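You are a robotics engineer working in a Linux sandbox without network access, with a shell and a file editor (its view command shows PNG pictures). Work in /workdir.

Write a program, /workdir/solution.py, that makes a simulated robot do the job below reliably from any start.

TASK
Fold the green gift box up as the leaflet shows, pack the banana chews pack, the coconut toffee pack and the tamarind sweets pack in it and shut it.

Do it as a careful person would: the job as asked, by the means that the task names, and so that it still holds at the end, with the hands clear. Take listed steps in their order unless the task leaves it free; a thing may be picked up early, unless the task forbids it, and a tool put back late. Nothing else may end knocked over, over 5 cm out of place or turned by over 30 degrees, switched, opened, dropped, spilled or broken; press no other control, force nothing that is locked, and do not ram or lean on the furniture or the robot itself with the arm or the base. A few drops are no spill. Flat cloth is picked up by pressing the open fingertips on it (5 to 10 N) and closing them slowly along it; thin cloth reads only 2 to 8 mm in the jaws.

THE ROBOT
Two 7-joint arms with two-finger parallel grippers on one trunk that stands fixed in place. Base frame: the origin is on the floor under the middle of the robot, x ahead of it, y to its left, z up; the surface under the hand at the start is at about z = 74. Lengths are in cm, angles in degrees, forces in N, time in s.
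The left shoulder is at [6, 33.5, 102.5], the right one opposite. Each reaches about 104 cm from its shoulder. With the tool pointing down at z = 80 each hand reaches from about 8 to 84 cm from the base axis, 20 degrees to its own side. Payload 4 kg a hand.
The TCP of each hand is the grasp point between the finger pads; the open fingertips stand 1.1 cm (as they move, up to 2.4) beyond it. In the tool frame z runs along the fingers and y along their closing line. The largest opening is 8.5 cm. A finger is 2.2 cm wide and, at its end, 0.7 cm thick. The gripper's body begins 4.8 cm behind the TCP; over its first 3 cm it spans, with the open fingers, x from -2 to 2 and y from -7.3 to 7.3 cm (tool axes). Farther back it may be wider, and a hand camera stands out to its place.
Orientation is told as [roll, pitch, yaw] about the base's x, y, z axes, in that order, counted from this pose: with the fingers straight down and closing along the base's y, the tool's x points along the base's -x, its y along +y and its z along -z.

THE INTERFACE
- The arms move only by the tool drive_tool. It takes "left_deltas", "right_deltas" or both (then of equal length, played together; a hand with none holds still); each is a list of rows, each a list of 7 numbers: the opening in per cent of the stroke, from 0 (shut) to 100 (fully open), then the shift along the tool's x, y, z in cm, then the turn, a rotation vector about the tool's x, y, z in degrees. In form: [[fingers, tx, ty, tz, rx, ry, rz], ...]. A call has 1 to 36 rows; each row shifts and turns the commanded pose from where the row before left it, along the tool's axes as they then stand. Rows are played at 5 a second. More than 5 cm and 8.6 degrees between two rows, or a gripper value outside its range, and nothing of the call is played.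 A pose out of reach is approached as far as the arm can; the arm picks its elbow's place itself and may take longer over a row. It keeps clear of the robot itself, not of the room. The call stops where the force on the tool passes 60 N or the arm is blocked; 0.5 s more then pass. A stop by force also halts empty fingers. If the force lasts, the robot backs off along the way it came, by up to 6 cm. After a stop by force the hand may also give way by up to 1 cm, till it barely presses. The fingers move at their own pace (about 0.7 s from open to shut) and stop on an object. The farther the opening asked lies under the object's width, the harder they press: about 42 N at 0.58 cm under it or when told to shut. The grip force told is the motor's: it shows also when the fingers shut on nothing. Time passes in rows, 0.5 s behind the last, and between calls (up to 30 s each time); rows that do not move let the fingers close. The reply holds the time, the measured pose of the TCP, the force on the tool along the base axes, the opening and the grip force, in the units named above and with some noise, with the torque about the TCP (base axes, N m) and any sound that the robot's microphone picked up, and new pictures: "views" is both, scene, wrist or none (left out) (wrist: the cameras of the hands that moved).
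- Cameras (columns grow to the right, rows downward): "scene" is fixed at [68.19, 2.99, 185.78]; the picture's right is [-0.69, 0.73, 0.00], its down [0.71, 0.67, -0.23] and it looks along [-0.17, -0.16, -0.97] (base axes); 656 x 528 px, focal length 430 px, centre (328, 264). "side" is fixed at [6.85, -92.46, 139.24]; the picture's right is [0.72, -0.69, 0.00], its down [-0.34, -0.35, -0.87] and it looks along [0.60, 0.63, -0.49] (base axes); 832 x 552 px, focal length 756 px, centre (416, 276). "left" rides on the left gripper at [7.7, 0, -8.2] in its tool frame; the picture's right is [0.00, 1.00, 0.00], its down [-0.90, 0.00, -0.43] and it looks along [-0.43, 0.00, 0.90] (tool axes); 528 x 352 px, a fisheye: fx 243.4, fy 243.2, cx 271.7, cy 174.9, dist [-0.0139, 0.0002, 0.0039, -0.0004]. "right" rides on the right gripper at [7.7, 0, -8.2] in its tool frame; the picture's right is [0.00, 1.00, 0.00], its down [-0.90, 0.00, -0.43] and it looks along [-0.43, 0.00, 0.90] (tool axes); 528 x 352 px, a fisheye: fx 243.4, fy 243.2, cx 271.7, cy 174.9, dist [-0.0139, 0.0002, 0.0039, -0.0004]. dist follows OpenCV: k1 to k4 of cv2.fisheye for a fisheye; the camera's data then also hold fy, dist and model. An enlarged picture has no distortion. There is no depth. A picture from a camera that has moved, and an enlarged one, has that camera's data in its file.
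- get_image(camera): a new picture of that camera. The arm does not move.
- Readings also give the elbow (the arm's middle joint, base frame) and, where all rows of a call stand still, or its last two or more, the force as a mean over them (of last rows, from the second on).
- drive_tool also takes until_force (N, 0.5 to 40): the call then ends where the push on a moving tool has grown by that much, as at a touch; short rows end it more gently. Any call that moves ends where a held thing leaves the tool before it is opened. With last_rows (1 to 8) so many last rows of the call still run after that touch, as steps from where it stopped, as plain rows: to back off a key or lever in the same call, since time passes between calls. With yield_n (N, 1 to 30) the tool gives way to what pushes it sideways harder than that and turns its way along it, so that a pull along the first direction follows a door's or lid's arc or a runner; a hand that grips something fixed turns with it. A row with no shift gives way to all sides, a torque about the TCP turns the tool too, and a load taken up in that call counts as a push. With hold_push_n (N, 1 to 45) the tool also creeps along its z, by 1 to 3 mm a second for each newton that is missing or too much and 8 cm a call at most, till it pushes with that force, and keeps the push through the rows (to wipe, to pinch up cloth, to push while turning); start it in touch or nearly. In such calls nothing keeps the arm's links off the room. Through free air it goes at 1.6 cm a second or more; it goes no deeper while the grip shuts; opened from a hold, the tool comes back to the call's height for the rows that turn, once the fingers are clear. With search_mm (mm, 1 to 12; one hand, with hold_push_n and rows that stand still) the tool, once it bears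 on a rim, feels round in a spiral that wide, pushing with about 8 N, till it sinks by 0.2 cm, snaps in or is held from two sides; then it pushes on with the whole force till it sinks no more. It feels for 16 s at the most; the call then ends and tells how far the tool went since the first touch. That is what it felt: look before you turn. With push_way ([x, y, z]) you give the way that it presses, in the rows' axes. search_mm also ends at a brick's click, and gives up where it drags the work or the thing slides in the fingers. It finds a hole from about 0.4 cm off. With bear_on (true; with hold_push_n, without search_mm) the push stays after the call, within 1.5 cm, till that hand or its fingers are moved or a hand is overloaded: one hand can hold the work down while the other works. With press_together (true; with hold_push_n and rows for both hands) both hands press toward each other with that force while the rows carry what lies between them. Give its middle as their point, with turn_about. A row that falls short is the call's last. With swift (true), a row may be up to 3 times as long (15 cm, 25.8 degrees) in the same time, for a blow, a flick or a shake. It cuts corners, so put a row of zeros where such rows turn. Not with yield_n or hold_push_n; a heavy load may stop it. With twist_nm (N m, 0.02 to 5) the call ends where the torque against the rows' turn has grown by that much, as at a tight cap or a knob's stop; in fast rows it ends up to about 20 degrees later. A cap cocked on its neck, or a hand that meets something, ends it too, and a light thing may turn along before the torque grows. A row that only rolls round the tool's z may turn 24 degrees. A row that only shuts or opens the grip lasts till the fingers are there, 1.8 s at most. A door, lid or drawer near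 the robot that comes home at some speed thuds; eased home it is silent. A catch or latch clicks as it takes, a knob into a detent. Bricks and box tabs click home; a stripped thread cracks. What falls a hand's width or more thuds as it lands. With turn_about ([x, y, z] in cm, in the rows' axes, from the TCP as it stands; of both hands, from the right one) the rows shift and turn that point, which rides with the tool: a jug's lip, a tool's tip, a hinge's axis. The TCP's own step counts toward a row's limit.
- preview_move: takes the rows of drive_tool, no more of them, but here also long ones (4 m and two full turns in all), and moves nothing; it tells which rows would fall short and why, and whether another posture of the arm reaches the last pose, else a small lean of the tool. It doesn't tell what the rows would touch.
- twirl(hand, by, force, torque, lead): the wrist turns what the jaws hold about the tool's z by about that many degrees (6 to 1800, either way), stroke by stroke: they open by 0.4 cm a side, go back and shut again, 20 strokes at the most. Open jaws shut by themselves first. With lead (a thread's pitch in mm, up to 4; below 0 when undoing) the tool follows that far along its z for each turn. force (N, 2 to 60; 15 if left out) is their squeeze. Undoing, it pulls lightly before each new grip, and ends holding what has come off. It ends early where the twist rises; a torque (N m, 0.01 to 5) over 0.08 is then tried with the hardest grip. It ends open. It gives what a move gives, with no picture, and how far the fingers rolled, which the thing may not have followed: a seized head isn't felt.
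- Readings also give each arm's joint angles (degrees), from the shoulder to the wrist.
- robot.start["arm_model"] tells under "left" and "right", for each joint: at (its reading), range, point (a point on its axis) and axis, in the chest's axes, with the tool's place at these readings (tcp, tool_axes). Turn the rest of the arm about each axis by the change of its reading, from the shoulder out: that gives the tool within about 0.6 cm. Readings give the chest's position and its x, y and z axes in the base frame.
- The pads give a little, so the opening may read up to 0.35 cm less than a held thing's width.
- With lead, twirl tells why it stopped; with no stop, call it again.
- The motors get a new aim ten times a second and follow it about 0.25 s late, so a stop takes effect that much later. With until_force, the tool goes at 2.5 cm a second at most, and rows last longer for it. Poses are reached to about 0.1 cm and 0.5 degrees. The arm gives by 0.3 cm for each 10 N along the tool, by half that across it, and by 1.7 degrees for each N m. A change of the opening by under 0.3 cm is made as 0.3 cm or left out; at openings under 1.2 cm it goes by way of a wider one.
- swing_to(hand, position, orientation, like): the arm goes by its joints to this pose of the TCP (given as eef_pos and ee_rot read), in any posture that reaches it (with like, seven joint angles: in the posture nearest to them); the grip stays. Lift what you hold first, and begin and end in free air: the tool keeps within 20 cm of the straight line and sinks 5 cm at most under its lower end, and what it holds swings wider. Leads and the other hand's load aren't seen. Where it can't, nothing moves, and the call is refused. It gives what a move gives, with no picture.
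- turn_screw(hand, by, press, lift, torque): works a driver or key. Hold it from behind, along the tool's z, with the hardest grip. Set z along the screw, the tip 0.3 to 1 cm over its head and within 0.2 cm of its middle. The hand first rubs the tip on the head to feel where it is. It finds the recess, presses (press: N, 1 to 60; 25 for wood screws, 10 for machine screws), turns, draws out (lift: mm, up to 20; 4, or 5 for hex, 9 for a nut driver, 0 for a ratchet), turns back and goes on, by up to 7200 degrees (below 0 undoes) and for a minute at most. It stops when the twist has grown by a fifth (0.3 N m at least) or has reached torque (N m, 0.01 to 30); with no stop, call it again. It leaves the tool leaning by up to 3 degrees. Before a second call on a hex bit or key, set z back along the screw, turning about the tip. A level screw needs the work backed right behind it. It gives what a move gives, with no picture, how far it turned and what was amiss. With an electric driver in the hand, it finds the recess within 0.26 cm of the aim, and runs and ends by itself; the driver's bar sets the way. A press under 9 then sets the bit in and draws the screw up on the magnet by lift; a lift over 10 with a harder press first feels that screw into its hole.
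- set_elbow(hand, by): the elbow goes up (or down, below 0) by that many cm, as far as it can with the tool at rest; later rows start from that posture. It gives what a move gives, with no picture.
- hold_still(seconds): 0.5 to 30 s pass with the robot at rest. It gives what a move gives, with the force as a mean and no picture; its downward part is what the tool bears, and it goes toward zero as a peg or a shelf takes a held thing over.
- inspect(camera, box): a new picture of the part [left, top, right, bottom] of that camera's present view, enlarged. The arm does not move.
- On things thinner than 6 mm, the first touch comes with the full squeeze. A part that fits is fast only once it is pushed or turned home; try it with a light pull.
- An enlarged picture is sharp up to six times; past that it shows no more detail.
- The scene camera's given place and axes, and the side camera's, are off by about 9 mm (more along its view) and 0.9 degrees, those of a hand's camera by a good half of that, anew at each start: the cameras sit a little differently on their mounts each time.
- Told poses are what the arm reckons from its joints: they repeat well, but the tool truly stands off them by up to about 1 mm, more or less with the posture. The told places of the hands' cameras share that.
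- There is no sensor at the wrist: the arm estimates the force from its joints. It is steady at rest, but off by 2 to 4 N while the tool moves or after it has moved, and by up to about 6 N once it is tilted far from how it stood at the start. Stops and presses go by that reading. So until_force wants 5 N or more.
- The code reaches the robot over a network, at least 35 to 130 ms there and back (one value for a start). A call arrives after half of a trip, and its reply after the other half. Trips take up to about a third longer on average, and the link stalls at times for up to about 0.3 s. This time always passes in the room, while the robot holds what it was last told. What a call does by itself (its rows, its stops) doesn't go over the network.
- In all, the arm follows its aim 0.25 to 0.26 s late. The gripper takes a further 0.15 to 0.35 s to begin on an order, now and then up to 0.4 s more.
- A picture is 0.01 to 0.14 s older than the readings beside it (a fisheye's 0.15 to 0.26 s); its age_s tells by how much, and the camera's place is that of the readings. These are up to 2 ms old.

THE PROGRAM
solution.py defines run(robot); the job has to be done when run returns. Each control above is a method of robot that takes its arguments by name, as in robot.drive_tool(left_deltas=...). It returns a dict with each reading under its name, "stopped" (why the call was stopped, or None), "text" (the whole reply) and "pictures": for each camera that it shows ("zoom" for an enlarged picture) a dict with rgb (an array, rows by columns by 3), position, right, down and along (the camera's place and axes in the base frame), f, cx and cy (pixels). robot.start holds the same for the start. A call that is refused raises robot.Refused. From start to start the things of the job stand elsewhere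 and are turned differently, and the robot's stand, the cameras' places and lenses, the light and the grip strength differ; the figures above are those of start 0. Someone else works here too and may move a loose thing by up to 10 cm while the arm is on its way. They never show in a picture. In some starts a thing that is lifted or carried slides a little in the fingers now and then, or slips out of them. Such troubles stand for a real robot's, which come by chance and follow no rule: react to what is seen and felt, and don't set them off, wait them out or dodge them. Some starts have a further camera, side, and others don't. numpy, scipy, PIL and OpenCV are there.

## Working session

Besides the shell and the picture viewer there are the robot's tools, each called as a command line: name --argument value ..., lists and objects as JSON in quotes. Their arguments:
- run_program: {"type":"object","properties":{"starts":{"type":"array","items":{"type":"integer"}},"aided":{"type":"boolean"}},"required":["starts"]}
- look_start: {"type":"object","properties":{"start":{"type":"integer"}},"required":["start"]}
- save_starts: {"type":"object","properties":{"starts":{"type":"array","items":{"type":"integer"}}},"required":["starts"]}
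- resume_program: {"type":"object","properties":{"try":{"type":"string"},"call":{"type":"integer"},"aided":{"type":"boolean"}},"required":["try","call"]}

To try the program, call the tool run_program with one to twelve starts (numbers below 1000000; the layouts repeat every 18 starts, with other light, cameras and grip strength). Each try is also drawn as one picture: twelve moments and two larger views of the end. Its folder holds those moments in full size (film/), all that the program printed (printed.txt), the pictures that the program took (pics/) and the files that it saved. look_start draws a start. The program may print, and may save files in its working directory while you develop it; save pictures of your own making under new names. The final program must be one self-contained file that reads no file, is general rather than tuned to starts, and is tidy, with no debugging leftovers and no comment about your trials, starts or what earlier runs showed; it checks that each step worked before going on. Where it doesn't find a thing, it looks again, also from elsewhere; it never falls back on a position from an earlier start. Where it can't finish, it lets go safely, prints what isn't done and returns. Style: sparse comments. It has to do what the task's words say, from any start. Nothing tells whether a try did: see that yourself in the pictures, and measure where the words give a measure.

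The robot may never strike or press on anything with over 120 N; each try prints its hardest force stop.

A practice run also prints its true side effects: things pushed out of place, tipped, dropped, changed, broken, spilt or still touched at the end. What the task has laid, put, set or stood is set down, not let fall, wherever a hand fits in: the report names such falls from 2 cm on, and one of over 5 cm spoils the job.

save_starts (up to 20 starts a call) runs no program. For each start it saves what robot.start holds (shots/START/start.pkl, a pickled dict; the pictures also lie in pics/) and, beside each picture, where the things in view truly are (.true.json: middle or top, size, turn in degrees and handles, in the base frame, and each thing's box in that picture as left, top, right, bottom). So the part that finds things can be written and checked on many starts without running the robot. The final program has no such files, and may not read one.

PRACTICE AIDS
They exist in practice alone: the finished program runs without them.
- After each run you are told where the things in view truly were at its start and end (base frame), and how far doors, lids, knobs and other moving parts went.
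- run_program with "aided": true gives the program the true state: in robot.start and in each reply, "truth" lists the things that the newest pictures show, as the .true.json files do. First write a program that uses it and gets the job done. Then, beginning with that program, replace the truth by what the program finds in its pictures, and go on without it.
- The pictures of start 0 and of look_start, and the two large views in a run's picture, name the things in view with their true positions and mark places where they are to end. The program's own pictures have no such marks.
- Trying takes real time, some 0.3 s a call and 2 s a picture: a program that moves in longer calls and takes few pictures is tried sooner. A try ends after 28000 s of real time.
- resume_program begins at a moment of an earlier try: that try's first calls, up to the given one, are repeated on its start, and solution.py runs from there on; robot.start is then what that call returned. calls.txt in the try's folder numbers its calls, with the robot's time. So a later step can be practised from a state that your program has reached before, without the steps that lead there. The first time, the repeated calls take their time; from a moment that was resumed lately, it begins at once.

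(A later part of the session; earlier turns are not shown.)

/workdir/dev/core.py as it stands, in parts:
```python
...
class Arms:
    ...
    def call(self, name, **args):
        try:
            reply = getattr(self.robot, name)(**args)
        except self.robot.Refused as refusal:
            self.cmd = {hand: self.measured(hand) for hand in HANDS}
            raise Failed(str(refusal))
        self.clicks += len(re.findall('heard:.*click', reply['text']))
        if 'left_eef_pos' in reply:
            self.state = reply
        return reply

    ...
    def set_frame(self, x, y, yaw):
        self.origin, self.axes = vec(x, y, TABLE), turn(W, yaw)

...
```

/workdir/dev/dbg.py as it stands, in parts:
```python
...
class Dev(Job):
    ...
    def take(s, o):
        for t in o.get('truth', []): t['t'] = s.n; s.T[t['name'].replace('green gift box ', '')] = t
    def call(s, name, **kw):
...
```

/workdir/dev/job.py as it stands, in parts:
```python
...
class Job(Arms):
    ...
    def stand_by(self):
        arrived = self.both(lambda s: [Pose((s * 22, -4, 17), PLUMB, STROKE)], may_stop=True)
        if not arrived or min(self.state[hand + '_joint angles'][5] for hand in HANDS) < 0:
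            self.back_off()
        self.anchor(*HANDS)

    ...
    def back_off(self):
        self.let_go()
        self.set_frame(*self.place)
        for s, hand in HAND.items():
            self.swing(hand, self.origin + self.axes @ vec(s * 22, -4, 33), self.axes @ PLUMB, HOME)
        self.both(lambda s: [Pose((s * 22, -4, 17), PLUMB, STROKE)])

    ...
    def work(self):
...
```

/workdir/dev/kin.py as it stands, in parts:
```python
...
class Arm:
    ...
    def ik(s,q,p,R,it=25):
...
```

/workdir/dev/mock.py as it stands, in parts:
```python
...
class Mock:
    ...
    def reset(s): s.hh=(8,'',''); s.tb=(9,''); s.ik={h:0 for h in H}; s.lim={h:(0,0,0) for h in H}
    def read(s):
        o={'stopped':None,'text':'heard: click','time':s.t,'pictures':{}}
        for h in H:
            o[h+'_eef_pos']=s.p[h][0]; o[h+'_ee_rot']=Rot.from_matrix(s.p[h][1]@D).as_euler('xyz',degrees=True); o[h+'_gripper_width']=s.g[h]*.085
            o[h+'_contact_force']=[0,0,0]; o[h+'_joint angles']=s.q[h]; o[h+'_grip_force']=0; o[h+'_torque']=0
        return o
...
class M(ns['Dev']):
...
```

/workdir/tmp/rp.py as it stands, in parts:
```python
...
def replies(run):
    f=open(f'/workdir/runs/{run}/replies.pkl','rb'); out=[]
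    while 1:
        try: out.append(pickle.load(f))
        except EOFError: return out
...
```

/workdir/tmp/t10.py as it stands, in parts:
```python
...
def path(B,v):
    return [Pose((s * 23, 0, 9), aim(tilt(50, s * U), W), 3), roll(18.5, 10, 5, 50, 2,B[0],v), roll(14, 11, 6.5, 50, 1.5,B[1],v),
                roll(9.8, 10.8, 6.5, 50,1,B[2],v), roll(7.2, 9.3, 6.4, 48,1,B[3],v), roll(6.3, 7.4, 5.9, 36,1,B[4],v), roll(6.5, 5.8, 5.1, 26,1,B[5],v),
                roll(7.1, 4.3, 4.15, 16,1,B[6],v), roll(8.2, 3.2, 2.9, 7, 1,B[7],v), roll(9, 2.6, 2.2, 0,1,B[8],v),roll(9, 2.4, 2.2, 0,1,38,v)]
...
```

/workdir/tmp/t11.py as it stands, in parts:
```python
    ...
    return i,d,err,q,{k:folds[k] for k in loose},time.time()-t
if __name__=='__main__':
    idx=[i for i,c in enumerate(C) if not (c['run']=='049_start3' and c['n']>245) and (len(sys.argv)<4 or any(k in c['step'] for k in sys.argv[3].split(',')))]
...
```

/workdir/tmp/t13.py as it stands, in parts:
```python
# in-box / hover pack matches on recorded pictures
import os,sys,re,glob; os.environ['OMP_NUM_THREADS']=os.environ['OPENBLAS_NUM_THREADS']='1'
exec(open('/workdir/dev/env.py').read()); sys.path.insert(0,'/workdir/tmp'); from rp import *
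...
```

```bash
cd /workdir; sed -n 1,80p runs/050_start15/log.txt | cut -c1-200 | tail -52; for s in 0 2 3 6 7 8 11 12 17; do grep -A3 "STEP crease the wings" runs/050_start$s/log.txt | head -3 | cut -c1-260; grep -B1 "STEP crease the wings" runs/050_start$s/log.txt | head -1; done
```

```text
#70 wing: l[-11.1 19.1 1.6] F[-2 -1 1] g0.29 box[-0.1 0.2 -0.1] LW45
#71 160: l[-11.7 -0.4 9.3] F[-5 2 24] g0.36[-48 92 -60 69 -4 86 140] box[-0.1 0.2 -0.3] LBE-24 BW147 LW-18 LID-33
#80 LOOK t213 [49.9 12.1 -90.6] q0.99 box[0.0 0.0 -0.1] BW86 LID-17 LW3/4 LBE-31/-30 RBE-31 FW0
#80 STEP raise the front wall
#82 hold: l[-1.9 -8.5 0.4] F[-1 -3 32] g8.55 box[0.0 0.0 -0.1] LBE-30 BW86
#85 edge -0.04: r[17.3 -9.3 -0.1] F[14 -0 7] box[0.0 0.0 -0.1] RBE-30
#86 pried: r[13.1 -9.4 5.8] F[2 -1 12] box[0.0 0.0 -0.1] RFE72
#90 hold: l[-0.9 1.9 0.3] F[-3 -7 31] g8.61 box[0.0 0.0 -0.1] RFE36 LID-18
#91 ear: r[12.2 -10.1 1.6] F[1 1 -2] g0.29 box[0.0 0.0 -0.1] RFE42
#92 150: r[12.5 -4.1 3.1] F[1 -3 -3] g0.33[-28 74 -58 118 -43 -1 71] box[0.1 0.2 0.6] LFE-28 RFE-34 FW148
#101 LOOK t287 [50.0 12.1 -90.2] q0.99 box[0.1 0.0 0.0] FW84 LFE-15/-16 RFE0/1 BW86 LID-17
#101 STEP turn the ears in
#103 hold: l[-3.0 -0.5 0.3] F[-2 -6 26] g7.32 box[0.1 0.0 0.1] LFE-16 RFE1 FW84
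   #110>> stopped in row 5 (left hand): the held thing left the tool; the commanded pose is now the measured one
#115 LOOK t333 [50.0 12.1 -90.3] q1.00 box[0.1 0.0 0.1] RFE88/90 RBE91/88 FW83 BW80 LID-18
#115 STEP turn the ears in
#117 hold: r[2.8 -0.5 0.3] F[2 -2 18] g7.28 box[0.1 0.0 0.2] RFE90 BW81 RBE88
   #124>> stopped in row 5 (right hand): the held thing left the tool; the commanded pose is now the measured one
#129 LOOK t382 [50.0 12.1 -90.2] q1.00 box[0.1 0.1 0.1] LFE88/88 LBE89 FW82 BW77 LID-17
#129 STEP raise a side
#131 hold: r[3.8 0.4 0.5] F[5 -5 24] g2.00 box[0.0 0.1 -0.0] LFE88 LBE87 BW78
#134 edge -0.15: l[-24.8 0.1 -0.0] F[-10 1 5] box[0.0 0.1 0.0] 
#135 pried: l[-20.9 0.0 5.8] F[-8 -1 12] box[0.0 0.1 0.0] LT7 LI61
#147 LOOK t432 [50.1 12.2 -90.2] q0.99 box[0.1 0.0 0.2] LO48/48 LI32/30 FW81 BW77 LID-17
#147 STEP roll a side in
#149 drawn: r[10.5 -0.1 6.0] F[-1 -3 5] g4.45[23 50 -28 78 25 58 34] box[0.1 0.3 0.3] LT2 LI30 FW92 BW89
#151 down: l[-9.9 2.1 3.6] F[5 1 5] g2.24[-2 40 -31 133 -53 -35 40] box[-0.1 0.3 0.6] LT20 LI137 LO90 LBE90 RFE87 LW4
#152 clamp: l[-10.8 3.1 3.2] F[-1 -1 4] g0.92[-3 45 -32 136 -43 -47 31] box[-0.4 0.8 -1.5] LT56 LI123 RFE83
   #158>> heard: click, click
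#159 pressed: l[-10.5 3.0 1.6] F[-3 -6 35] g1.27 box[-0.3 0.9 -0.9] LT94 LI86
   #160>> left hand out of reach, approached as far as the arm can: row 26 (row 26: joint 6, 7 at its end (1 is at the shoulder); short by 0.8 cm and 7.0 degrees)
   #161>> left hand out of reach, approached as far as the arm can: row 1 (row 1: joint 6, 7 at its end (1 is at the shoulder); short by 0.4 cm and 7.0 degrees)
   #162>> left hand out of reach, approached as far as the arm can: row 10 (row 10: joint 6, 7 at its end (1 is at the shoulder); short by 1.1 cm and 0.0 degrees)
   #163>> left hand out of reach, approached as far as the arm can: row 1 (row 1: joint 6, 7 at its end (1 is at the shoulder); short by 1.0 cm and 0.0 degrees)
#171 LOOK t504 [47.0 12.9 -99.8] q0.74 box[0.1 -0.1 0.5] LID-45
#174 LOOK t504 [46.9 12.9 -99.6] q1.00 box[0.1 -0.0 0.4] LID-21
#174 STEP raise a side
#176 hold: l[-3.7 0.3 0.6] F[-1 -6 34] g2.08 box[0.1 -0.0 0.3] LID-23
#179 edge -0.01: r[24.9 0.1 -0.1] F[13 1 6] box[0.1 -0.0 0.2] 
#180 pried: r[20.8 0.1 5.9] F[6 -2 11] box[0.1 -0.0 0.2] RT5 RI65
   #188>> stopped in row 6 (left hand): the held thing left the tool; the commanded pose is now the measured one
#193 LOOK t558 [47.0 12.9 -99.7] q1.00 box[0.1 0.0 -0.1] RO47/48 RI38/34 LID-21
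#193 STEP roll a side in
#195 drawn: l[-10.5 0.1 6.7] F[0 -2 18] g4.52[1 35 -17 105 14 42 74] box[0.1 0.0 -0.1] RT1 RI34 FW89
   #196>> right hand out of reach, approached as far as the arm can: row 22 (row 22: joint 4 at its end (1 is at the shoulder); short by 0.2 cm and 7.0 degrees)
TROUBLE roll a side in the right hand fell short
#196 trouble: l[-10.5 0.1 6.7] F[0 -2 18] g4.52[1 35 -17 105 14 42 74] r[20.9 1.7 8.6] F[-1 1 -1] g4.68[-41 94 -84 145 -33 -57 62] box[0.1 0.0 -0.1] RO48
   #197>> right hand out of reach, approached as far as the arm can: row 5 (row 5: joint 4 at its end (1 is at the shoulder); short by 0.7 cm and 0.0 degrees)
#206 LOOK t596 [47.0 12.9 -99.7] q1.00 box[0.1 -0.0 -0.0] RO46/48 RT1/1 RI39/34 LID-21
NOT DONE roll a side in
#208 drawn: l[-10.4 0.1 6.7] F[-1 -2 23] g4.60[-18 45 -50 104 43 52 48] box[0.1 -0.0 -0.0] 
   #209>> right hand out of reach, approached as far as the arm can: row 22 (row 22: joint 4 at its end (1 is at the shoulder); short by 0.2 cm and 7.0 degrees)
#231 STEP crease the wings
   #232>> right hand out of reach, approached as far as the arm can: row 16 (row 16: the arm is stretched; short by 1.7 cm and 5.0 degrees)
TROUBLE crease the wings the right hand fell short
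#231 LOOK t643 [52.8 10.8 -90.2] q1.00 box[0.0 -0.1 -0.0] LID-20
#233 STEP crease the wings
   #234>> right hand out of reach, approached as far as the arm can: row 16 (row 16: the arm is stretched; short by 2.1 cm and 6.0 degrees)
TROUBLE crease the wings the right hand fell short
#233 LOOK t636 [52.8 11.2 -90.6] q1.00 box[0.1 -0.1 -0.3] LID-21
#211 STEP crease the wings
#212 wings: l[-13.0 7.9 14.8] F[1 0 1] g0.27[-7 46 -16 66 -4 77 81] r[13.0 8.1 14.8] F[0 -2 -0] g0.27[15 55 -18 47 -2 82 64] box[0.0 -0.1 0.0] 
#225 LOOK t654 [52.0 11.3 -88.9] q1.00 box[-0.0 -0.0 -0.1] LW63/64 RW63/63 LID-12/-11
#211 LOOK t620 [52.2 11.2 -88.8] q1.00 box[0.0 -0.0 -0.1] LID-12
#222 STEP crease the wings
#223 wings: l[-12.9 8.0 14.9] F[1 -1 3] g0.27[-13 54 -40 58 16 83 73] r[12.9 8.2 14.8] F[-0 0 -0] g0.27[13 51 -18 57 -4 75 61] box[-0.0 0.0 0.0] LID-10
#236 LOOK t659 [52.5 10.4 -94.9] q1.00 box[0.0 0.1 0.0] LW64/64 RW61/64 LID-14/-14
#222 LOOK t624 [52.5 10.4 -94.7] q1.00 box[-0.0 0.0 0.0] LID-15
#211 STEP crease the wings
#212 wings: l[-13.1 8.0 15.0] F[1 0 4] g0.29[-5 48 -16 62 -3 79 82] r[13.0 8.0 15.0] F[2 0 4] g0.29[20 50 2 55 -18 79 72] box[-0.0 -0.0 0.1] LID-10
#225 LOOK t628 [52.4 9.6 -93.0] q0.96 box[0.0 -0.0 0.1] LW66/64 RW63/64 LID-14/-15
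#211 LOOK t594 [52.2 9.6 -92.3] q1.00 box[-0.1 -0.0 0.1] LID-20
#220 STEP crease the wings
   #221>> right hand out of reach, approached as far as the arm can: row 16 (row 16: joint 4, 6 at its end (1 is at the shoulder); short by 1.8 cm and 5.0 degrees)
TROUBLE crease the wings the right hand fell short
#220 LOOK t616 [52.7 10.7 -90.3] q1.00 box[0.0 -0.0 -0.0] LID-21
#221 STEP crease the wings
#222 wings: l[-13.0 7.9 14.9] F[-2 -0 1] g0.27[-6 48 -19 62 -0 79 81] r[12.9 8.1 15.0] F[-1 -3 1] g0.27[13 52 -18 54 -3 77 63] box[0.0 -0.1 -0.1] LID-10
#235 LOOK t667 [52.1 10.5 -93.3] q1.00 box[-0.1 -0.0 0.2] LW65/66 RW63/64 LID-15/-16
#221 LOOK t632 [52.2 10.4 -93.0] q1.00 box[0.0 -0.1 0.0] LID-16
#234 STEP crease the wings
#235 wings: l[-12.9 7.8 15.0] F[-0 0 2] g0.28[-7 49 -19 61 -0 80 82] r[13.0 8.1 15.0] F[-1 1 0] g0.28[13 52 -18 53 -3 78 62] box[-0.1 -0.2 0.5] LID-10
#248 LOOK t656 [52.5 10.8 -92.2] q1.00 box[-0.0 -0.1 0.1] LW64/63 RW63/65 LID-14/-16
#234 LOOK t622 [52.4 10.9 -92.9] q1.00 box[-0.1 -0.1 0.1] LID-18
#223 STEP crease the wings
#224 wings: l[-13.0 7.9 14.9] F[3 -2 1] g0.29[-7 48 -18 62 -1 80 82] r[13.0 8.0 14.9] F[-1 -1 4] g0.29[14 53 -18 52 -2 79 61] box[-0.1 -0.1 -0.2] LID-10
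#237 LOOK t659 [52.6 11.6 -92.2] q1.00 box[0.0 -0.1 0.1] LW64/64 RW64/65 LID-15/-16
#223 LOOK t622 [52.5 11.6 -92.6] q1.00 box[-0.1 0.0 0.5] LID-18
```

```bash
cd /workdir; cat dev/mock.py dev/kin.py; cat tmp/moves.py
```

```text
# python3 dev/mock.py [x y yaw]: dry run of solution.py; prints hand-hand / table clearance and IK trouble per show()
import sys,os; sys.path.insert(0,'/workdir/dev'); os.chdir('/workdir/tmp')
from kin import *
D=np.diag([-1.,1,-1]); H=('left','right')
class Mock:
    class Refused(Exception): pass
    def __init__(s):
        s.arm={h:Arm(h) for h in H}; s.q={h:np.array([1,34,-35,80,20,72,142.]) for h in H}; s.g={h:0 for h in H}; s.t=0
        s.p={h:s.arm[h].fk(s.q[h])[:2] for h in H}; s.start=s.read(); s.reset()
    def reset(s): s.hh=(8,'',''); s.tb=(9,''); s.ik={h:0 for h in H}; s.lim={h:(0,0,0) for h in H}
    def read(s):
        o={'stopped':None,'text':'heard: click','time':s.t,'pictures':{}}
        for h in H:
            o[h+'_eef_pos']=s.p[h][0]; o[h+'_ee_rot']=Rot.from_matrix(s.p[h][1]@D).as_euler('xyz',degrees=True); o[h+'_gripper_width']=s.g[h]*.085
            o[h+'_contact_force']=[0,0,0]; o[h+'_joint angles']=s.q[h]; o[h+'_grip_force']=0; o[h+'_torque']=0
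        return o
    def drive_tool(s,**k):
        n=len(k.get('left_deltas') or k['right_deltas']); s.t+=n*.2+.5
        for i in range(n):
            for h in H:
                if h+'_deltas' not in k: continue
                r=k[h+'_deltas'][i]; p,R=s.p[h]; assert np.linalg.norm(r[1:4])<=5 and np.linalg.norm(r[4:])<=8.6
                s.p[h]=(p+R@r[1:4],R@Rot.from_rotvec(r[4:],degrees=True).as_matrix()); s.g[h]=r[0]
                s.q[h],e,er=s.arm[h].ik(s.q[h],*s.p[h]); s.ik[h]=max(s.ik[h],e+er/3)
                z=abs(s.q[h]-s.arm[h].rng.mean(1))/np.diff(s.arm[h].rng)[:,0]*2; j=z.argmax(); s.lim[h]=max(s.lim[h],(z[j],j+1,s.q[h][j]))
                P,L=world(*s.p[h],s.g[h]); m=~np.isin(L,('pad','follower')); j=P[m,2].argmin(); s.tb=min(s.tb,(P[m,2][j]-74,h[0]+L[m][j]))
            s.hh=min(s.hh,hh((*s.p['left'],s.g['left']),(*s.p['right'],s.g['right'])))
        return s.read()
    def swing_to(s,hand,position,orientation,like):
        R=Rot.from_euler('xyz',orientation,degrees=True).as_matrix()@D; s.p[hand]=(np.array(position),R); s.q[hand]=s.arm[hand].ik(np.array(like,float),*s.p[hand],200)[0]; return s.read()
    def hold_still(s,seconds): s.t+=seconds; return s.read()
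    def __getattr__(s,n):
        if n in('inspect','get_image','set_elbow'): return lambda **k:s.read()
        raise AttributeError(n)
    def report(s,b,tag):
        t=f'{s.t:4.0f}s {tag}:'
        if s.hh[0]<3: t+=f' hands {s.hh[0]:.1f} {s.hh[1]}/{s.hh[2]}'
        if s.tb[0]<1.2: t+=f' table {s.tb[0]:.1f} {s.tb[1]}'
        for h in H:
            if s.ik[h]>0.3: t+=f' {h} IK {s.ik[h]:.1f}'
            if s.lim[h][0]>0.9: t+=f' {h} j{s.lim[h][1]}={s.lim[h][2]:.0f}'
            an={ns['SHORT'][k]:a for k,a in b.folds.items()}
        print(t,*[np.round(s.q[h]).astype(int) for h in H] if 'stand' in tag else ''); s.reset()
ns={}; exec(open('/workdir/solution.py').read(),ns); ns['RESUME']=None; ns['MOCK']=True
class M(ns['Dev']):
    def look(s,e=None): s.folds.update(e or {}); s.folds.update(s.locked); s.show('stand')
    def lies_well(s,*a): return True
    def check_grip(s,*a): pass
    def tip(s,h): t=ns['Dev'].tip(s,h); return t+(np.sign(t[0])*0.9,0,0)*np.array(t[2]<0)
    def view(s,c): pass
    def views(s): return []
    def seen(s,*a): s.show('stand seen')
    def found(s,*a): pass
    def holds(s,*a): return True
    def sight_pack(s,side,name):
        s.set_frame(*s.packs[name]); ax=s.grip_axes(side,s.packs[name]); s.go(ns['HAND'][side],ns['Pose'](-ax[:,2]*13,ax,8.5,4))
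    def lay_out(s):
        s.place=np.array([float(a) for a in sys.argv[1:4]] or ns['WORK']); s.set_frame(*s.place); s.packs=dict(banana=np.array([39,43,0.]),coconut=np.array([65,39,0.]),tamarind=np.array([45,-30,70.]))
        s.calibrate()
ns['fit']=lambda v,p,f,*a,**k:(p,f,1); ns['find_pack']=lambda *a,**k:(0.48,np.zeros(3))
M(Mock()).work()
# offline arm kinematics, hand model and a mock robot (dev only)
import numpy as np, pickle
from scipy.spatial.transform import Rotation as Rot
from scipy.spatial import cKDTree
S=pickle.load(open('/workdir/shots/16/start.pkl','rb'))
CH=np.array(S['chest position'])
class Arm:
    def __init__(s,h):
        m=S['arm_model'][h]; s.h=h; s.at=np.array(m['at']); s.rng=np.array(m['range']); s.pt=np.array(m['point'])+CH; s.ax=np.array(m['axis'])
        s.tcp=np.array(m['tcp'])+CH; s.R=np.array(m['tool_axes']).T
    def fk(s,q):
        R=np.eye(3); t=np.zeros(3); P=[];A=[]
        for i in range(7):
            P.append(R@s.pt[i]+t); A.append(R@s.ax[i])
            Q=Rot.from_rotvec(s.ax[i]*np.radians(q[i]-s.at[i])).as_matrix()
            t=t+R@(s.pt[i]-Q@s.pt[i]); R=R@Q
        return R@s.tcp+t,R@s.R,np.array(P),np.array(A)
    def ik(s,q,p,R,it=25):
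        q=q.copy()
        for k in range(it):
            x,Q,P,A=s.fk(q); e=np.r_[(p-x),30*Rot.from_matrix(R@Q.T).as_rotvec()]
            if k>2 and np.linalg.norm(e)<0.01: break
            J=np.vstack([np.cross(A,x-P).T,30*A.T])
            mid=s.rng.mean(1); half=(s.rng[:,1]-s.rng[:,0])/2; z=(q-mid)/half
            w=1/(1+60*np.maximum(0,abs(z)-0.85)**2*100)
            Jw=J*w; dq=w*(J.T@np.linalg.solve(Jw@J.T+np.eye(6)*1.0,e))
            if k<2:
                N=np.eye(7)-np.linalg.pinv(J)@J; dq+=N@(-0.06*z**7+0.0005*np.r_[np.cross(A[:3],P[3]-P[:3])[:,2],0,0,0,0])
            q=np.clip(q+np.degrees(dq*min(1,0.3/(abs(dq).max()+1e-9))),s.rng[:,0],s.rng[:,1])
        x,Q,P,A=s.fk(q)
        return q,np.linalg.norm(p-x),np.degrees(Rot.from_matrix(R@Q.T).magnitude())
def tipz(gap): return 1.1-4.4+np.sqrt(5.75**2-(gap/2-0.57)**2)
def boxpts(x0,x1,y0,y1,z0,z1,st=0.6):
    g=[np.linspace(a,b,max(2,int(abs(b-a)/st)+1)) for a,b in((x0,x1),(y0,y1),(z0,z1))]
    P=np.stack(np.meshgrid(*g,indexing='ij'),-1); m=np.ones(P.shape[:3],bool); m[1:-1,1:-1,1:-1]=False
    return P[m]
def link(a,b,r,hx):
    a=np.array(a);b=np.array(b); n=int(np.linalg.norm(b-a)/0.5)+2; out=[]
    for t in np.linspace(0,1,n):
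        c=a+(b-a)*t
        for an in np.arange(0,360,45):
            for x in np.linspace(-hx,hx,5): out.append([x,c[0]+r*np.cos(np.radians(an)),c[1]+r*np.sin(np.radians(an))])
    return np.array(out)
def cyl(r,z0,z1):
    return np.array([[r*np.cos(a),r*np.sin(a),z] for z in np.arange(z0,z1,0.8) for a in np.linspace(0,6.283,30,endpoint=False)])
_H={}
def hand(g):
    k=int(round(g/5))
    if k in _H: return _H[k]
    gap=k*5*0.085; h=gap/2; t=tipz(gap); al=np.arcsin((h-0.57)/5.75); q=np.radians(40.06)-al
    cj=(3.06+3.15*np.cos(q)+0.41*np.sin(q),5.49+3.15*np.sin(q)-0.41*np.cos(q)-13.84); fj=(h+2.55,t-5.1)
    f={'pad':boxpts(-1.1,1.1,h,h+0.65,t-3.75,t-0.05,0.35),
       'follower':np.vstack([link((h+0.95,t-1.6),(h+1.0,t-3.6),0.35,0.75),link((h+1.0,t-3.9),fj,0.5,1.35)]),
       'link':np.vstack([link(fj,cj,0.6,1.1),link(cj,(3.06,-8.35),0.7,1.35),link((h+0.75,t-4.45),(1.32,-7.75),0.6,1.95)])}
    f={n:np.vstack([P,P*[1,-1,1]]) for n,P in f.items()}
    f['palm']=boxpts(-3,3,-3.7,3.7,-10.2,-6.5); f['cyl']=np.vstack([cyl(3.75,-24,-10.2),cyl(4.7,-35,-24)])
    f['block']=boxpts(-5.7,-3,-1.5,1.5,-11.8,-8.2); f['cam']=boxpts(5,9.5,-2,2,-11.6,-8.0); f['vision']=boxpts(3.7,8,-4.5,4.5,-16,-14)
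    P=np.vstack(list(f.values())); L=np.concatenate([[n]*len(v) for n,v in f.items()]); _H[k]=(P,L); return _H[k]
def world(p,R,g): P,L=hand(g); return p+P@R.T,L
def hh(a,b):
    A,La=world(*a); B,Lb=world(*b); d,i=cKDTree(A).query(B,distance_upper_bound=8); k=d.argmin()
    return (d[k],La[i[k]],Lb[k]) if d[k]<8 else (8,'','')
def panels(an):
    """name -> (origin, e1, e2, outline) in the box frame; an: dict of short names"""
    def r(ax,a): return Rot.from_rotvec(np.array(ax,float)*np.radians(a)).as_matrix()
    g=lambda k:an.get(k,0); out={}
    def add(n,par,piv,ax,poly):
        R,t=out[par][:2] if par else (np.eye(3),np.array([0,0,0.15])); Q=r(ax,g(n)); piv=np.array([*piv,0.])
        out[n]=(R@Q,t+R@(piv-Q@piv),np.array(poly,float))
    add('base',None,(0,0),(1,0,0),[(-10.83,-6.65),(10.83,-6.65),(10.83,6.65),(-10.83,6.65)])
    add('FW','base',(0,-6.65),(-1,0,0),[(-10.5,-6.65),(10.5,-6.65),(10.5,-13.15),(-10.5,-13.15)])
    add('BW','base',(0,6.65),(1,0,0),[(-10.5,6.65),(10.5,6.65),(10.5,13.15),(-10.5,13.15)])
    add('LID','BW',(0,13.15),(1,0,0),[(-9.7,13.15),(9.7,13.15),(9.7,26.1),(-9.7,26.1)])
    add('TK','LID',(0,26.1),(1,0,0),[(-9.2,26.1),(9.2,26.1),(9.2,30.5),(7.7,32),(-7.7,32),(-9.2,30.5)])
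    for s,c in((1,'R'),(-1,'L')):
        m=lambda P:[(s*u,v) for u,v in P]; ax=(0,-s,0)
        for t,e,w in((-1,'FE','FW'),(1,'BE','BW')): add(c+e,w,(s*10.5,0),ax,m([(10.5,t*6.85),(16.7,t*6.85),(16.7,t*11.55),(14.2,t*12.85),(10.5,t*12.85)]))
        add(c+'O','base',(s*10.83,0),ax,m([(10.83,-6.8),(17.34,-6.8),(17.34,6.8),(10.83,6.8)]))
        add(c+'T',c+'O',(s*17.34,0),ax,m([(17.34,-6.8),(18,-6.8),(18,6.8),(17.34,6.8)]))
        add(c+'I',c+'T',(s*18,0),ax,m([(18,-6.35),(24.5,-6.05),(24.5,6.05),(18,6.35)]))
        add(c+'W','LID',(s*9.7,0),ax,m([(9.7,13.3),(12,14.2),(14,16.6),(15.2,18.8),(15.2,23.2),(9.7,25.4)]))
    return out
def panelpts(an,st=0.3):
    import cv2; out={}
    for n,(R,t,poly) in panels(an).items():
        a,b=poly.min(0),poly.max(0); U=np.stack(np.meshgrid(np.arange(a[0],b[0],st),np.arange(a[1],b[1],st)),-1).reshape(-1,2)
        e=np.roll(poly,-1,0)-poly; c=e[:,0]*(U[:,None,1]-poly[:,1])-e[:,1]*(U[:,None,0]-poly[:,0]); U=U[(c>=-1e-6).all(1)|(c<=1e-6).all(1)]
        out[n]=np.c_[U,np.zeros(len(U))]@R.T+t
    return out
def clear(pose,an,lim=1.0,skip=('pad',)):
    """pose in the box frame; nearest non-pad hand part to each panel"""
    P,L=world(*pose); m=~np.isin(L,skip); P,L=P[m],L[m]; T=cKDTree(P); s=''
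    for n,Q in panelpts(an).items():
        d,i=T.query(Q,distance_upper_bound=lim+.15); k=d.argmin()
        if d[k]<lim+.15: s+=f' {n}~{L[i[k]]}:{d[k]-.15:.1f}'
    k=P[:,2].argmin()
    if P[k,2]<lim: s+=f' table~{L[k]}:{P[k,2]:.1f}'
    return s
def family(h,p,R,j1s=range(-90,121,15)):
    """postures for a TCP pose, one for each reading of joint 1 that has a solution"""
    a=Arm(h); keep=a.rng.copy(); rng=np.random.default_rng(0); out=[]
    for j1 in j1s:
        seen=[]
        for seed in ([j1,35,-35,80,20,70,140],[j1,50,0,70,0,60,0],[j1,50,40,90,0,60,-100],[j1,70,-60,90,0,40,100],[j1,50,30,110,70,20,60]):
            a.rng=keep.copy(); a.rng[0]=(j1-.01,j1+.01)
            q,e,er=a.ik(np.array(seed,float),p,R,60)
            if e<0.1 and er<0.5 and q[1]>0 and not any(abs(q-s).max()<8 for s in seen): seen.append(q); out.append((q,a.fk(q)[2][3]))
    return out
import sys,glob,numpy as np
sys.path.insert(0,'/workdir/tmp'); from rp import replies
for d in sorted(sum((glob.glob(f'/workdir/runs/{p}*') for p in sys.argv[1:]),[])):
    run=d.split('/')[-1]
    try: R=replies(run)
    except Exception: continue
    last={}; out=[]; held=-1
    for n,(name,o) in enumerate(R):
        if any(4.3<o.get(h+'_gripper_width',0)<5.2 and o.get(h+'_grip_force',0)>10 for h in('left','right')): held=n
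        for t in o.get('truth',[]):
            if t['name'].endswith('pack'):
                k=t['name'][:6]; c=np.array(t['centre'])
                if k in last and np.linalg.norm(c-last[k][1])>1.5 and held<last[k][0]-1: out.append(f'{k} #{last[k][0]}-{n} t{o["time"]:.0f} {np.round(last[k][1][:2])}->{np.round(c[:2])} yaw{last[k][2]:.0f}->{t["yaw"]:.0f}')
                last[k]=(n,c,t['yaw'])
    print(run,*out)
```

```bash
cd /workdir; for s in 0 2 3 6 7 8 11 12 15 17; do echo == $s; grep -E "STEP|out of reach" runs/050_start$s/log.txt | sed -E 's/approached as far as the arm can: //; s/ \(1 is at the shoulder\)//; s/ hand out of reach,//' | grep -B1 '>>' | grep -v '^--' | cut -c1-110 | head -9; done; python3 dev/mock.py 52.5 11 -91 2>&1 | grep -E "IK|j[1-7]=|hands|table" | cut -c1-150
```

```text
== 0
#153 STEP roll a side in
   #166>> left row 26 (row 26: joint 6, 7 at its end; short by 0.9 cm and 8.0 degrees)
   #167>> left row 1 (row 1: joint 6, 7 at its end; short by 0.4 cm and 7.0 degrees)
   #168>> left row 10 (row 10: joint 6, 7 at its end; short by 1.1 cm and 0.0 degrees)
   #169>> left row 2 (row 2: joint 6, 7 at its end; short by 2.6 cm and 0.0 degrees)
#197 STEP roll a side in
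   #220>> right row 27 (row 27: joint 6, 7 at its end; short by 0.4 cm and 4.0 degrees)
   #221>> right row 1 (row 1: joint 6, 7 at its end; short by 0.4 cm and 7.0 degrees)
   #222>> right row 9 (row 9: joint 6, 7 at its end; short by 1.0 cm and 0.0 degrees)
== 2
#165 STEP roll a side in
   #178>> left row 26 (row 26: joint 6, 7 at its end; short by 0.8 cm and 7.0 degrees)
   #179>> left row 1 (row 1: joint 6, 7 at its end; short by 0.4 cm and 8.0 degrees)
   #180>> left row 9 (row 9: joint 6, 7 at its end; short by 1.0 cm and 0.0 degrees)
   #181>> left row 2 (row 2: joint 6, 7 at its end; short by 2.7 cm and 0.0 degrees)
#208 STEP roll a side in
   #222>> right row 28 (row 28: joint 6, 7 at its end; short by 0.8 cm and 7.0 degrees)
   #223>> right row 1 (row 1: joint 6, 7 at its end; short by 0.3 cm and 7.0 degrees)
   #224>> right row 9 (row 9: joint 6, 7 at its end; short by 1.1 cm and 0.0 degrees)
== 3
#143 STEP roll a side in
   #156>> left row 26 (row 26: joint 6, 7 at its end; short by 0.8 cm and 7.0 degrees)
   #157>> left row 1 (row 1: joint 6, 7 at its end; short by 0.4 cm and 7.0 degrees)
   #158>> left row 10 (row 10: joint 6, 7 at its end; short by 1.1 cm and 0.0 degrees)
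   #159>> left row 2 (row 2: joint 6, 7 at its end; short by 2.6 cm and 0.0 degrees)
#186 STEP roll a side in
   #200>> right row 28 (row 28: joint 6, 7 at its end; short by 0.7 cm and 7.0 degrees)
   #201>> right row 1 (row 1: joint 6, 7 at its end; short by 0.3 cm and 7.0 degrees)
   #202>> right row 9 (row 9: joint 6, 7 at its end; short by 1.1 cm and 0.0 degrees)
== 6
#153 STEP roll a side in
   #167>> left row 26 (row 26: joint 6, 7 at its end; short by 0.7 cm and 6.0 degrees)
   #168>> left row 1 (row 1: joint 6, 7 at its end; short by 0.4 cm and 8.0 degrees)
   #169>> left row 10 (row 10: joint 6, 7 at its end; short by 1.1 cm and 0.0 degrees)
   #170>> left row 1 (row 1: joint 6, 7 at its end; short by 1.0 cm and 0.0 degrees)
#197 STEP roll a side in
   #211>> right row 28 (row 28: joint 6, 7 at its end; short by 0.4 cm and 4.0 degrees)
   #212>> right row 1 (row 1: joint 6, 7 at its end; short by 0.3 cm and 8.0 degrees)
   #213>> right row 9 (row 9: joint 6, 7 at its end; short by 1.1 cm and 1.0 degrees)
== 7
#136 STEP roll a side in
   #154>> left row 26 (row 26: joint 6, 7 at its end; short by 0.7 cm and 6.0 degrees)
   #155>> left row 1 (row 1: joint 6, 7 at its end; short by 0.4 cm and 8.0 degrees)
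   #156>> left row 10 (row 10: joint 6, 7 at its end; short by 1.1 cm and 0.0 degrees)
   #157>> left row 1 (row 1: joint 6, 7 at its end; short by 1.0 cm and 0.0 degrees)
#183 STEP roll a side in
   #200>> right row 28 (row 28: joint 6, 7 at its end; short by 0.8 cm and 7.0 degrees)
   #201>> right row 1 (row 1: joint 6, 7 at its end; short by 0.3 cm and 7.0 degrees)
   #202>> right row 9 (row 9: joint 6, 7 at its end; short by 1.1 cm and 0.0 degrees)
== 8
#152 STEP roll a side in
   #165>> left row 26 (row 26: joint 6, 7 at its end; short by 0.7 cm and 6.0 degrees)
   #166>> left row 1 (row 1: joint 6, 7 at its end; short by 0.4 cm and 8.0 degrees)
   #167>> left row 10 (row 10: joint 6, 7 at its end; short by 1.1 cm and 0.0 degrees)
   #168>> left row 1 (row 1: joint 6, 7 at its end; short by 1.1 cm and 0.0 degrees)
#194 STEP roll a side in
   #209>> right row 27 (row 27: joint 6, 7 at its end; short by 0.3 cm and 3.0 degrees)
   #210>> right row 1 (row 1: joint 6, 7 at its end; short by 0.4 cm and 7.0 degrees)
   #211>> right row 9 (row 9: joint 6, 7 at its end; short by 1.1 cm and 0.0 degrees)
== 11
#153 STEP roll a side in
   #167>> left row 26 (row 26: joint 6, 7 at its end; short by 0.9 cm and 8.0 degrees)
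   #168>> left row 1 (row 1: joint 6, 7 at its end; short by 0.4 cm and 7.0 degrees)
   #169>> left row 10 (row 10: joint 6, 7 at its end; short by 1.1 cm and 0.0 degrees)
   #170>> left row 1 (row 1: joint 6, 7 at its end; short by 0.9 cm and 0.0 degrees)
#196 STEP roll a side in
   #210>> right row 28 (row 28: joint 6, 7 at its end; short by 0.4 cm and 3.0 degrees)
   #211>> right row 1 (row 1: joint 6, 7 at its end; short by 0.3 cm and 7.0 degrees)
   #212>> right row 8 (row 8: joint 6, 7 at its end; short by 1.0 cm and 0.0 degrees)
== 12
#209 STEP roll a side in
   #223>> right row 28 (row 28: joint 6, 7 at its end; short by 0.6 cm and 6.0 degrees)
   #224>> right row 1 (row 1: joint 6, 7 at its end; short by 0.3 cm and 8.0 degrees)
   #225>> right row 9 (row 9: joint 6, 7 at its end; short by 1.1 cm and 0.0 degrees)
   #226>> right row 1 (row 1: joint 6, 7 at its end; short by 0.9 cm and 0.0 degrees)
== 15
#147 STEP roll a side in
   #160>> left row 26 (row 26: joint 6, 7 at its end; short by 0.8 cm and 7.0 degrees)
   #161>> left row 1 (row 1: joint 6, 7 at its end; short by 0.4 cm and 7.0 degrees)
   #162>> left row 10 (row 10: joint 6, 7 at its end; short by 1.1 cm and 0.0 degrees)
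   #163>> left row 1 (row 1: joint 6, 7 at its end; short by 1.0 cm and 0.0 degrees)
#193 STEP roll a side in
   #196>> right row 22 (row 22: joint 4 at its end; short by 0.2 cm and 7.0 degrees)
   #197>> right row 5 (row 5: joint 4 at its end; short by 0.7 cm and 0.0 degrees)
   #209>> right row 22 (row 22: joint 4 at its end; short by 0.2 cm and 7.0 degrees)
== 17
#193 STEP roll a side in
   #212>> right row 28 (row 28: joint 6, 7 at its end; short by 0.8 cm and 8.0 degrees)
   #213>> right row 1 (row 1: joint 6, 7 at its end; short by 0.3 cm and 7.0 degrees)
   #214>> right row 9 (row 9: joint 6, 7 at its end; short by 1.1 cm and 0.0 degrees)
   #215>> right row 1 (row 1: joint 6, 7 at its end; short by 0.9 cm and 0.0 degrees)
  13s stand seen: left j7=159 [-30  31 -43 100  24  59 159] [  6  34 -34  91  21  62 133]
  45s wing: table 1.1 llink
 115s ear: table 1.1 rlink
 122s 150: table 0.7 rblock
 154s stand: table 0.7 rblock [-32  32 -48 100  27  60 156] [ -7  44 -62  90  41  71 117]
 197s hold: left j7=160
 229s stand: left j7=161 [-42  43 -70  99  43  70 141] [ -5  42 -57  90  37  68 120]
 271s stand: table 1.1 llink left j7=163 [-37  37 -59  99  35  64 149] [ -3  39 -51  90  33  66 123]
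 277s drawn: left j7=162
 287s down: left j7=160
 306s stand: left j7=162 [-26  29 -37 100  20  58 162] [  0  37 -45  90  28  64 127]
 311s hold: left j7=161
 348s stand: table 1.1 rlink left j7=161 [-27  29 -39 100  21  58 161] [ -3  40 -52  90  33  67 123]
 353s drawn: left j7=159
 391s stand: left j7=161 right IK 51.3 right j6=-117 [-30  31 -44 100  24  59 158] [  5  34 -35  91  21  62 133]
 397s wings: right j6=111
 421s stand: left j7=159 [ 10  11 -31 105  25  50 128] [  5  46 -35  47  14  86 149]
 430s pinched: left j7=159
 444s stand: left j7=158 [  5  12 -36 105  27  51 126] [  6  46 -33  47  12  86 150]
 449s holds: left j7=158
 474s stand: left j7=159 [ 10  11 -31 105  25  50 128] [  4  47 -39  47  17  87 148]
 481s gripped: left j7=159
 503s gripped: left j7=158
 598s stand: left j7=159 [-29  31 -43 100  24  59 159] [  3  35 -39  91  24  63 131]
```

```bash
cd /workdir; cp dev/job.py dev/old/job_050.py; cp dev/see.py dev/old/see_050.py; diff dev/old/job_049pre.py dev/job.py | grep -n -A12 -B3 "def roll(" | head -60; python3 - <<'E'
import sys; sys.path.insert(0,'/workdir/dev')
from kin import *
for h in ('left','right'): print(Arm(h).rng.tolist())
E
grep -h "down:\|clamp:" runs/049_start{1,5}/log.txt runs/050_start{3,12}/log.txt | grep '\]\[\|g[0-9.]*\[' | cut -c1-110; grep -c "out of reach" runs/049_start*/log.txt
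```

```text
93----
94->         """Rolls the inner wall down over the ears and clamps it against the outer wall."""
95-481,486c511,512
96:<         def roll(u, w, gap, lean, step=1.0, back=14):
97-<             axes = aim(tilt(lean, s * U), V) @ turn(V, back)
98-<             return Pose((s * u, 2.2, w), axes, gap, step, (-1.1, np.sign(axes[0, 1]) * -s * gap / 2, 0))
99-< 
100-<         def clamp(w, gap, step=0.3, back=38):
101-<             return roll(10.53 - gap / 2, w, gap, 0, step, back)
102----
103:>         def roll(u, w, gap, lean, step=1.0, back=27):
104->             return over_wall(s, (u, 1, w), gap, lean, back, step)
105-492c518,520
106-<         if self.folds.get(('inner', -s), 0) < 60:
107----
108->         if self.locked:
109->             self.go(helper, hold(8, 4.4, 2), hold(5.8, 4.4, 0.4))
110->         else:
111-495,496d522
112-<         else:
113-<             self.go(helper, hold(8, 4.4, 2), hold(5.8, 4.4, 0.4))
114-500c526
115-<                 roll(7.1, 4.3, 4.15, 16), roll(8.2, 3.2, 2.9, 7, back=18), roll(9, 2.6, 2.2, 0, back=22))
[[-175.0, 175.0], [-126.0, 126.0], [-175.0, 175.0], [2.0, 145.0], [-175.0, 175.0], [-117.0, 117.0], [-175.0, 175.0]]
[[-175.0, 175.0], [-126.0, 126.0], [-175.0, 175.0], [2.0, 145.0], [-175.0, 175.0], [-117.0, 117.0], [-175.0, 175.0]]
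#135 down: l[-10.1 3.2 3.2] F[1 2 3] g1.92[28 35 13 122 -15 2 -4] box[-0.0 0.4 0.6] LT29 LI134 LO90 LBE90 LW4
#137 clamp: l[-10.6 3.1 3.2] F[-0 2 2] g1.16[32 40 12 137 -13 -32 -11] box[-0.2 0.4 0.6] LT49 LI126
#176 down: r[9.8 3.2 3.5] F[-1 -2 4] g2.32[71 50 44 98 -36 28 -16] box[0.1 -0.1 0.0] RBE90 RT19 RI137 RO90 RFE
#177 clamp: r[10.5 3.3 3.4] F[-0 0 -0] g1.00[82 54 46 111 -40 5 -20] box[0.1 -0.1 0.0] RT53 RI124
#152 down: l[-9.8 3.4 3.4] F[1 -2 6] g2.24[27 35 12 121 -12 3 -5] box[0.0 0.2 0.5] LT25 LI133 LO90 LBE90 LW4
#154 clamp: l[-10.6 3.1 3.1] F[1 -2 4] g0.96[32 40 12 137 -12 -32 -11] box[-0.2 0.2 0.6] LT55 LI124
#189 down: r[10.0 3.1 3.3] F[1 0 5] g2.00[21 52 -41 97 -107 -50 77] box[0.0 -0.0 -0.2] RBE90 RO90 RT28 RI134
#191 clamp: r[10.6 3.0 3.1] F[2 0 4] g0.91[33 51 -30 109 -83 -51 44] box[0.1 -0.0 -0.2] RT56 RI123
#147 down: l[-9.8 2.0 3.6] F[3 -0 7] g2.35[-3 42 -35 132 -57 -39 43] box[-0.0 0.4 0.6] LI132 LFE90 LT24 LO90 L
#148 clamp: l[-10.6 3.2 3.1] F[-3 -2 2] g0.95[-4 47 -36 135 -46 -49 34] box[-0.1 0.9 -1.5] RFE87 LI123 LT56
#190 down: r[9.8 1.9 3.4] F[-4 -2 6] g2.45[12 69 -69 104 -76 -79 61] box[0.1 -0.0 -0.2] RFE90 RO90 RT17 RI138 
#191 clamp: r[10.4 2.9 3.2] F[-2 -7 5] g1.39[14 69 -65 107 -70 -81 54] box[0.2 0.5 1.7] RT44 RI128
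#177 down: l[-9.9 2.1 3.6] F[4 -1 6] g2.33[4 39 -23 132 -49 -31 36] box[0.0 0.3 0.3] LW4 LBE90 LO90 LT19 LI137
#178 clamp: l[-10.6 3.1 3.2] F[-1 -3 2] g1.12[2 44 -26 135 -39 -43 28] box[-0.2 0.9 -1.8] RFE85 LT50 LI126
#213 down: r[9.9 2.0 3.6] F[-4 2 6] g2.08[12 71 -72 103 -76 -84 59] box[-0.0 -0.1 0.2] RFE90 RO90 RT24 RBE90 R
#214 clamp: r[10.5 2.8 3.2] F[-3 -0 2] g0.96[14 71 -68 106 -70 -84 55] box[0.0 0.3 1.8] RT56 RI123
runs/049_start0/log.txt:0
runs/049_start1/log.txt:0
runs/049_start10/log.txt:0
runs/049_start11/log.txt:0
runs/049_start12/log.txt:4
runs/049_start14/log.txt:0
runs/049_start2/log.txt:0
runs/049_start3/log.txt:3
runs/049_start5/log.txt:4
runs/049_start6/log.txt:6
runs/049_start7/log.txt:0
runs/049_start8/log.txt:0
```

```bash
cd /workdir; cat > tmp/ik.py <<'E'
# IK-only dry runs: python3 tmp/ik.py STEP[,STEP] [trace]
import sys,os,itertools; os.environ['OMP_NUM_THREADS']=os.environ['OPENBLAS_NUM_THREADS']='1'
src=open('/workdir/dev/mock.py').read().replace('M(Mock()).work()','')
args=sys.argv[1:]; sys.argv=sys.argv[:1]
exec(src)
class Quick(Mock):
    trace=False
    def drive_tool(s,**k):
        n=len(k.get('left_deltas') or k['right_deltas'])
        for i in range(n):
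            for h in H:
                if h+'_deltas' not in k: continue
                r=k[h+'_deltas'][i]; p,R=s.p[h]
                s.p[h]=(p+R@r[1:4],R@Rot.from_rotvec(r[4:],degrees=True).as_matrix()); s.g[h]=r[0]
                s.q[h],e,er=s.arm[h].ik(s.q[h],*s.p[h]); s.ik[h]=max(s.ik[h],e+er/3)
                s.Q[h].append(s.q[h])
                if s.trace==h and (i%3==0 or i==n-1): print(h[0],np.round(s.p[h][0]).astype(int),np.round(s.q[h]).astype(int),f'{e+er/3:.1f}')
        return s.read()
    def report(s,*a): pass
    def swing_to(s,**k): s.swings+=1; return Mock.swing_to(s,**k)
def trial(step,place,trace=False,folds=None):
    r=Quick(); r.Q={h:[] for h in H}; r.swings=0; j=M(r); j.place=np.array(place,float); j.set_frame(*place)
    j.folds={'lid':-21,**(folds or {})}; j.packs=dict(banana=np.array([39,43,0.]),coconut=np.array([65,39,0.]),tamarind=np.array([45,-30,70.]))
    j.back_off(); r.reset(); r.Q={h:[r.q[h]] for h in H}; r.swings=0; r.trace=trace
    exec('j.'+step); j.stand_by(); out=''
    for h in H:
        Q=np.array(r.Q[h]); out+=f' {h[0]}: IK{r.ik[h]:4.1f} j4 {Q[:,3].min():3.0f}..{Q[:,3].max():3.0f} j6 {Q[:,5].min():4.0f}..{Q[:,5].max():3.0f} j7<{abs(Q[:,6]).max():3.0f}'
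    return f'{step} {place}{out}'+(f' swings {r.swings}' if r.swings else '')
if __name__=='__main__':
    import multiprocessing as mp
    if len(args)>1: print(trial(args[0],eval(args[2]) if len(args)>2 else (50,11,-90),args[1]))
    else:
        with mp.Pool(2) as P: print(*P.starmap(trial,[(s,p) for s in args[0].split(';') for p in ((50,11,-90),(47,13,-98),(47,9,-83),(54,13,-83),(54,9,-97))]),sep='\n')
E
python3 tmp/ik.py 'roll_side(1)' right | awk 'NR%2==0'
```

```text
r [ 48 -14  90] [-31  43 -58 105  12  41 156] 0.0
r [ 50 -17  89] [-50  72 -78 105  29  42 156] 0.0
r [ 50 -17  88] [-49  70 -75 105  24  40 152] 0.0
r [ 50 -15  86] [-44  64 -63 106   5  34 125] 0.0
r [ 50 -14  84] [-40  61 -54 108 -14  29  99] 0.0
r [ 51 -12  84] [-46  70 -62 122 -38   1  84] 0.0
r [ 51 -10  84] [-42  86 -81 131 -42 -39  53] 0.0
r [51 -3 84] [-30  85 -80 129 -37 -45  43] 0.0
r [51  1 82] [-18  78 -76 125 -41 -50  38] 0.0
r [51  1 80] [ -2  63 -66 116 -67 -52  48] 0.0
r [51  1 79] [ 17  60 -55 106 -82 -65  57] 0.0
r [52  0 79] [ 20  59 -50 110 -75 -66  49] 0.0
r [52  0 79] [ 21  58 -48 110 -76 -64  48] 0.0
r [52  0 79] [ 22  57 -47 110 -76 -63  48] 0.0
r [52  0 78] [ 23  58 -44 110 -75 -62  46] 0.0
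r [52  0 77] [ 24  58 -43 110 -75 -61  46] 0.0
r [52  0 76] [ 25  58 -40 110 -73 -59  43] 0.0
r [52  0 76] [ 26  58 -39 110 -73 -58  43] 0.0
r [52  0 76] [ 26  57 -39 110 -74 -58  43] 0.0
r [52  0 79] [ 27  53 -38 110 -78 -55  46] 0.0
r [52  0 82] [  17   51  -45   95 -111  -52   86] 0.0
r [52 -2 88] [   5   52  -60   85 -126  -67  129] 0.0
r [51 -7 90] [  -6   74  -98   86 -104  -97  165] 0.0
r [50 -9 91] [  -3   86 -119   90  -93 -117  175] 5.9
r [ 48 -10  91] [  -1   89 -126   98  -96 -117  175] 22.4
r [ 46 -11  92] [   6   92 -137   93 -104 -117  175] 41.7
r [ 46 -11  92] [   6   92 -137   92 -104 -117  175] 41.8
r [ 46 -11  98] [  10   86 -143   79 -109 -117  175] 46.5
r [ 46 -11 102] [  11   82 -146   70 -110 -117  175] 49.0
r [ 46 -11 104] [  4  25 -39  81  16  79 137] 0.0
r [ 46 -11  92] [  5  32 -36  95  21  60 132] 0.0
```

```bash
cd /workdir; python3 - <<'E'
import sys; sys.path.insert(0,'/workdir/tmp'); from rp import *
np.set_printoptions(precision=0,suppress=True,linewidth=200)
R=replies('050_start15')
for n in range(159,170):
    name,o=R[n]; T={t['name']:t for t in o.get('truth',[])}; b=T.get('green gift box')
    if 'left_eef_pos' in o: print(n,name,np.array(o['left_eef_pos']),np.array(o['left_ee_rot']),np.array(o['left_joint angles']),np.array(o['left_elbow']),b and (b['centre'],b['yaw']))
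E
```

```text
159 drive_tool [52. 23. 78.] [ -0.  37. 180.] [ -2.  48. -32. 136. -42. -49.  30.] [ 37.  35. 131.] ([51.0, 12.5, 74.1], -91.0)
160 drive_tool [51. 30. 90.] [ -2.   2. 114.] [ -31.   88. -120.  101.  -96. -117.  175.] [ 41.  56. 105.] ([51.0, 12.4, 74.1], -91.0)
161 drive_tool [51. 30. 90.] [ -2.   2. 113.] [ -31.   88. -120.  101.  -96. -117.  175.] [ 41.  56. 105.] ([51.0, 12.4, 74.1], -91.0)
162 drive_tool [50. 30. 95.] [ -2.   2. 114.] [ -32.   81. -122.   98. -102. -118.  175.] [ 41.  56. 109.] ([51.0, 12.4, 74.1], -91.0)
163 drive_tool [50. 30. 96.] [ -2.   2. 114.] [ -31.   79. -122.   96. -103. -118.  176.] [ 40.  56. 111.] ([51.0, 12.4, 74.1], -91.0)
164 drive_tool [50. 30. 96.] [ -2.   2. 114.] [ -31.   79. -122.   96. -103. -118.  176.] [ 40.  56. 111.] ([51.0, 12.4, 74.1], -91.0)
165 drive_tool [50. 30. 96.] [ -2.   2. 114.] [ -31.   79. -122.   96. -103. -118.  176.] [ 40.  56. 111.] ([51.0, 12.4, 74.1], -91.0)
166 swing_to [ 46.  34. 107.] [-0. -0.  0.] [-30.  16. -37.  86.  10.  80. 172.] [ 16.  39. 143.] ([46.9, 12.8, 74.1], -99.0)
167 swing_to [ 46.  34. 107.] [-0. -0.  0.] [-30.  16. -37.  86.  10.  80. 172.] [ 16.  39. 143.] ([46.9, 12.8, 74.1], -99.0)
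168 drive_tool [46. 34. 92.] [-0.  0.  0.] [-27.  25. -34. 105.  16.  55. 166.] [ 21.  41. 141.] ([46.9, 12.8, 74.1], -99.0)
```

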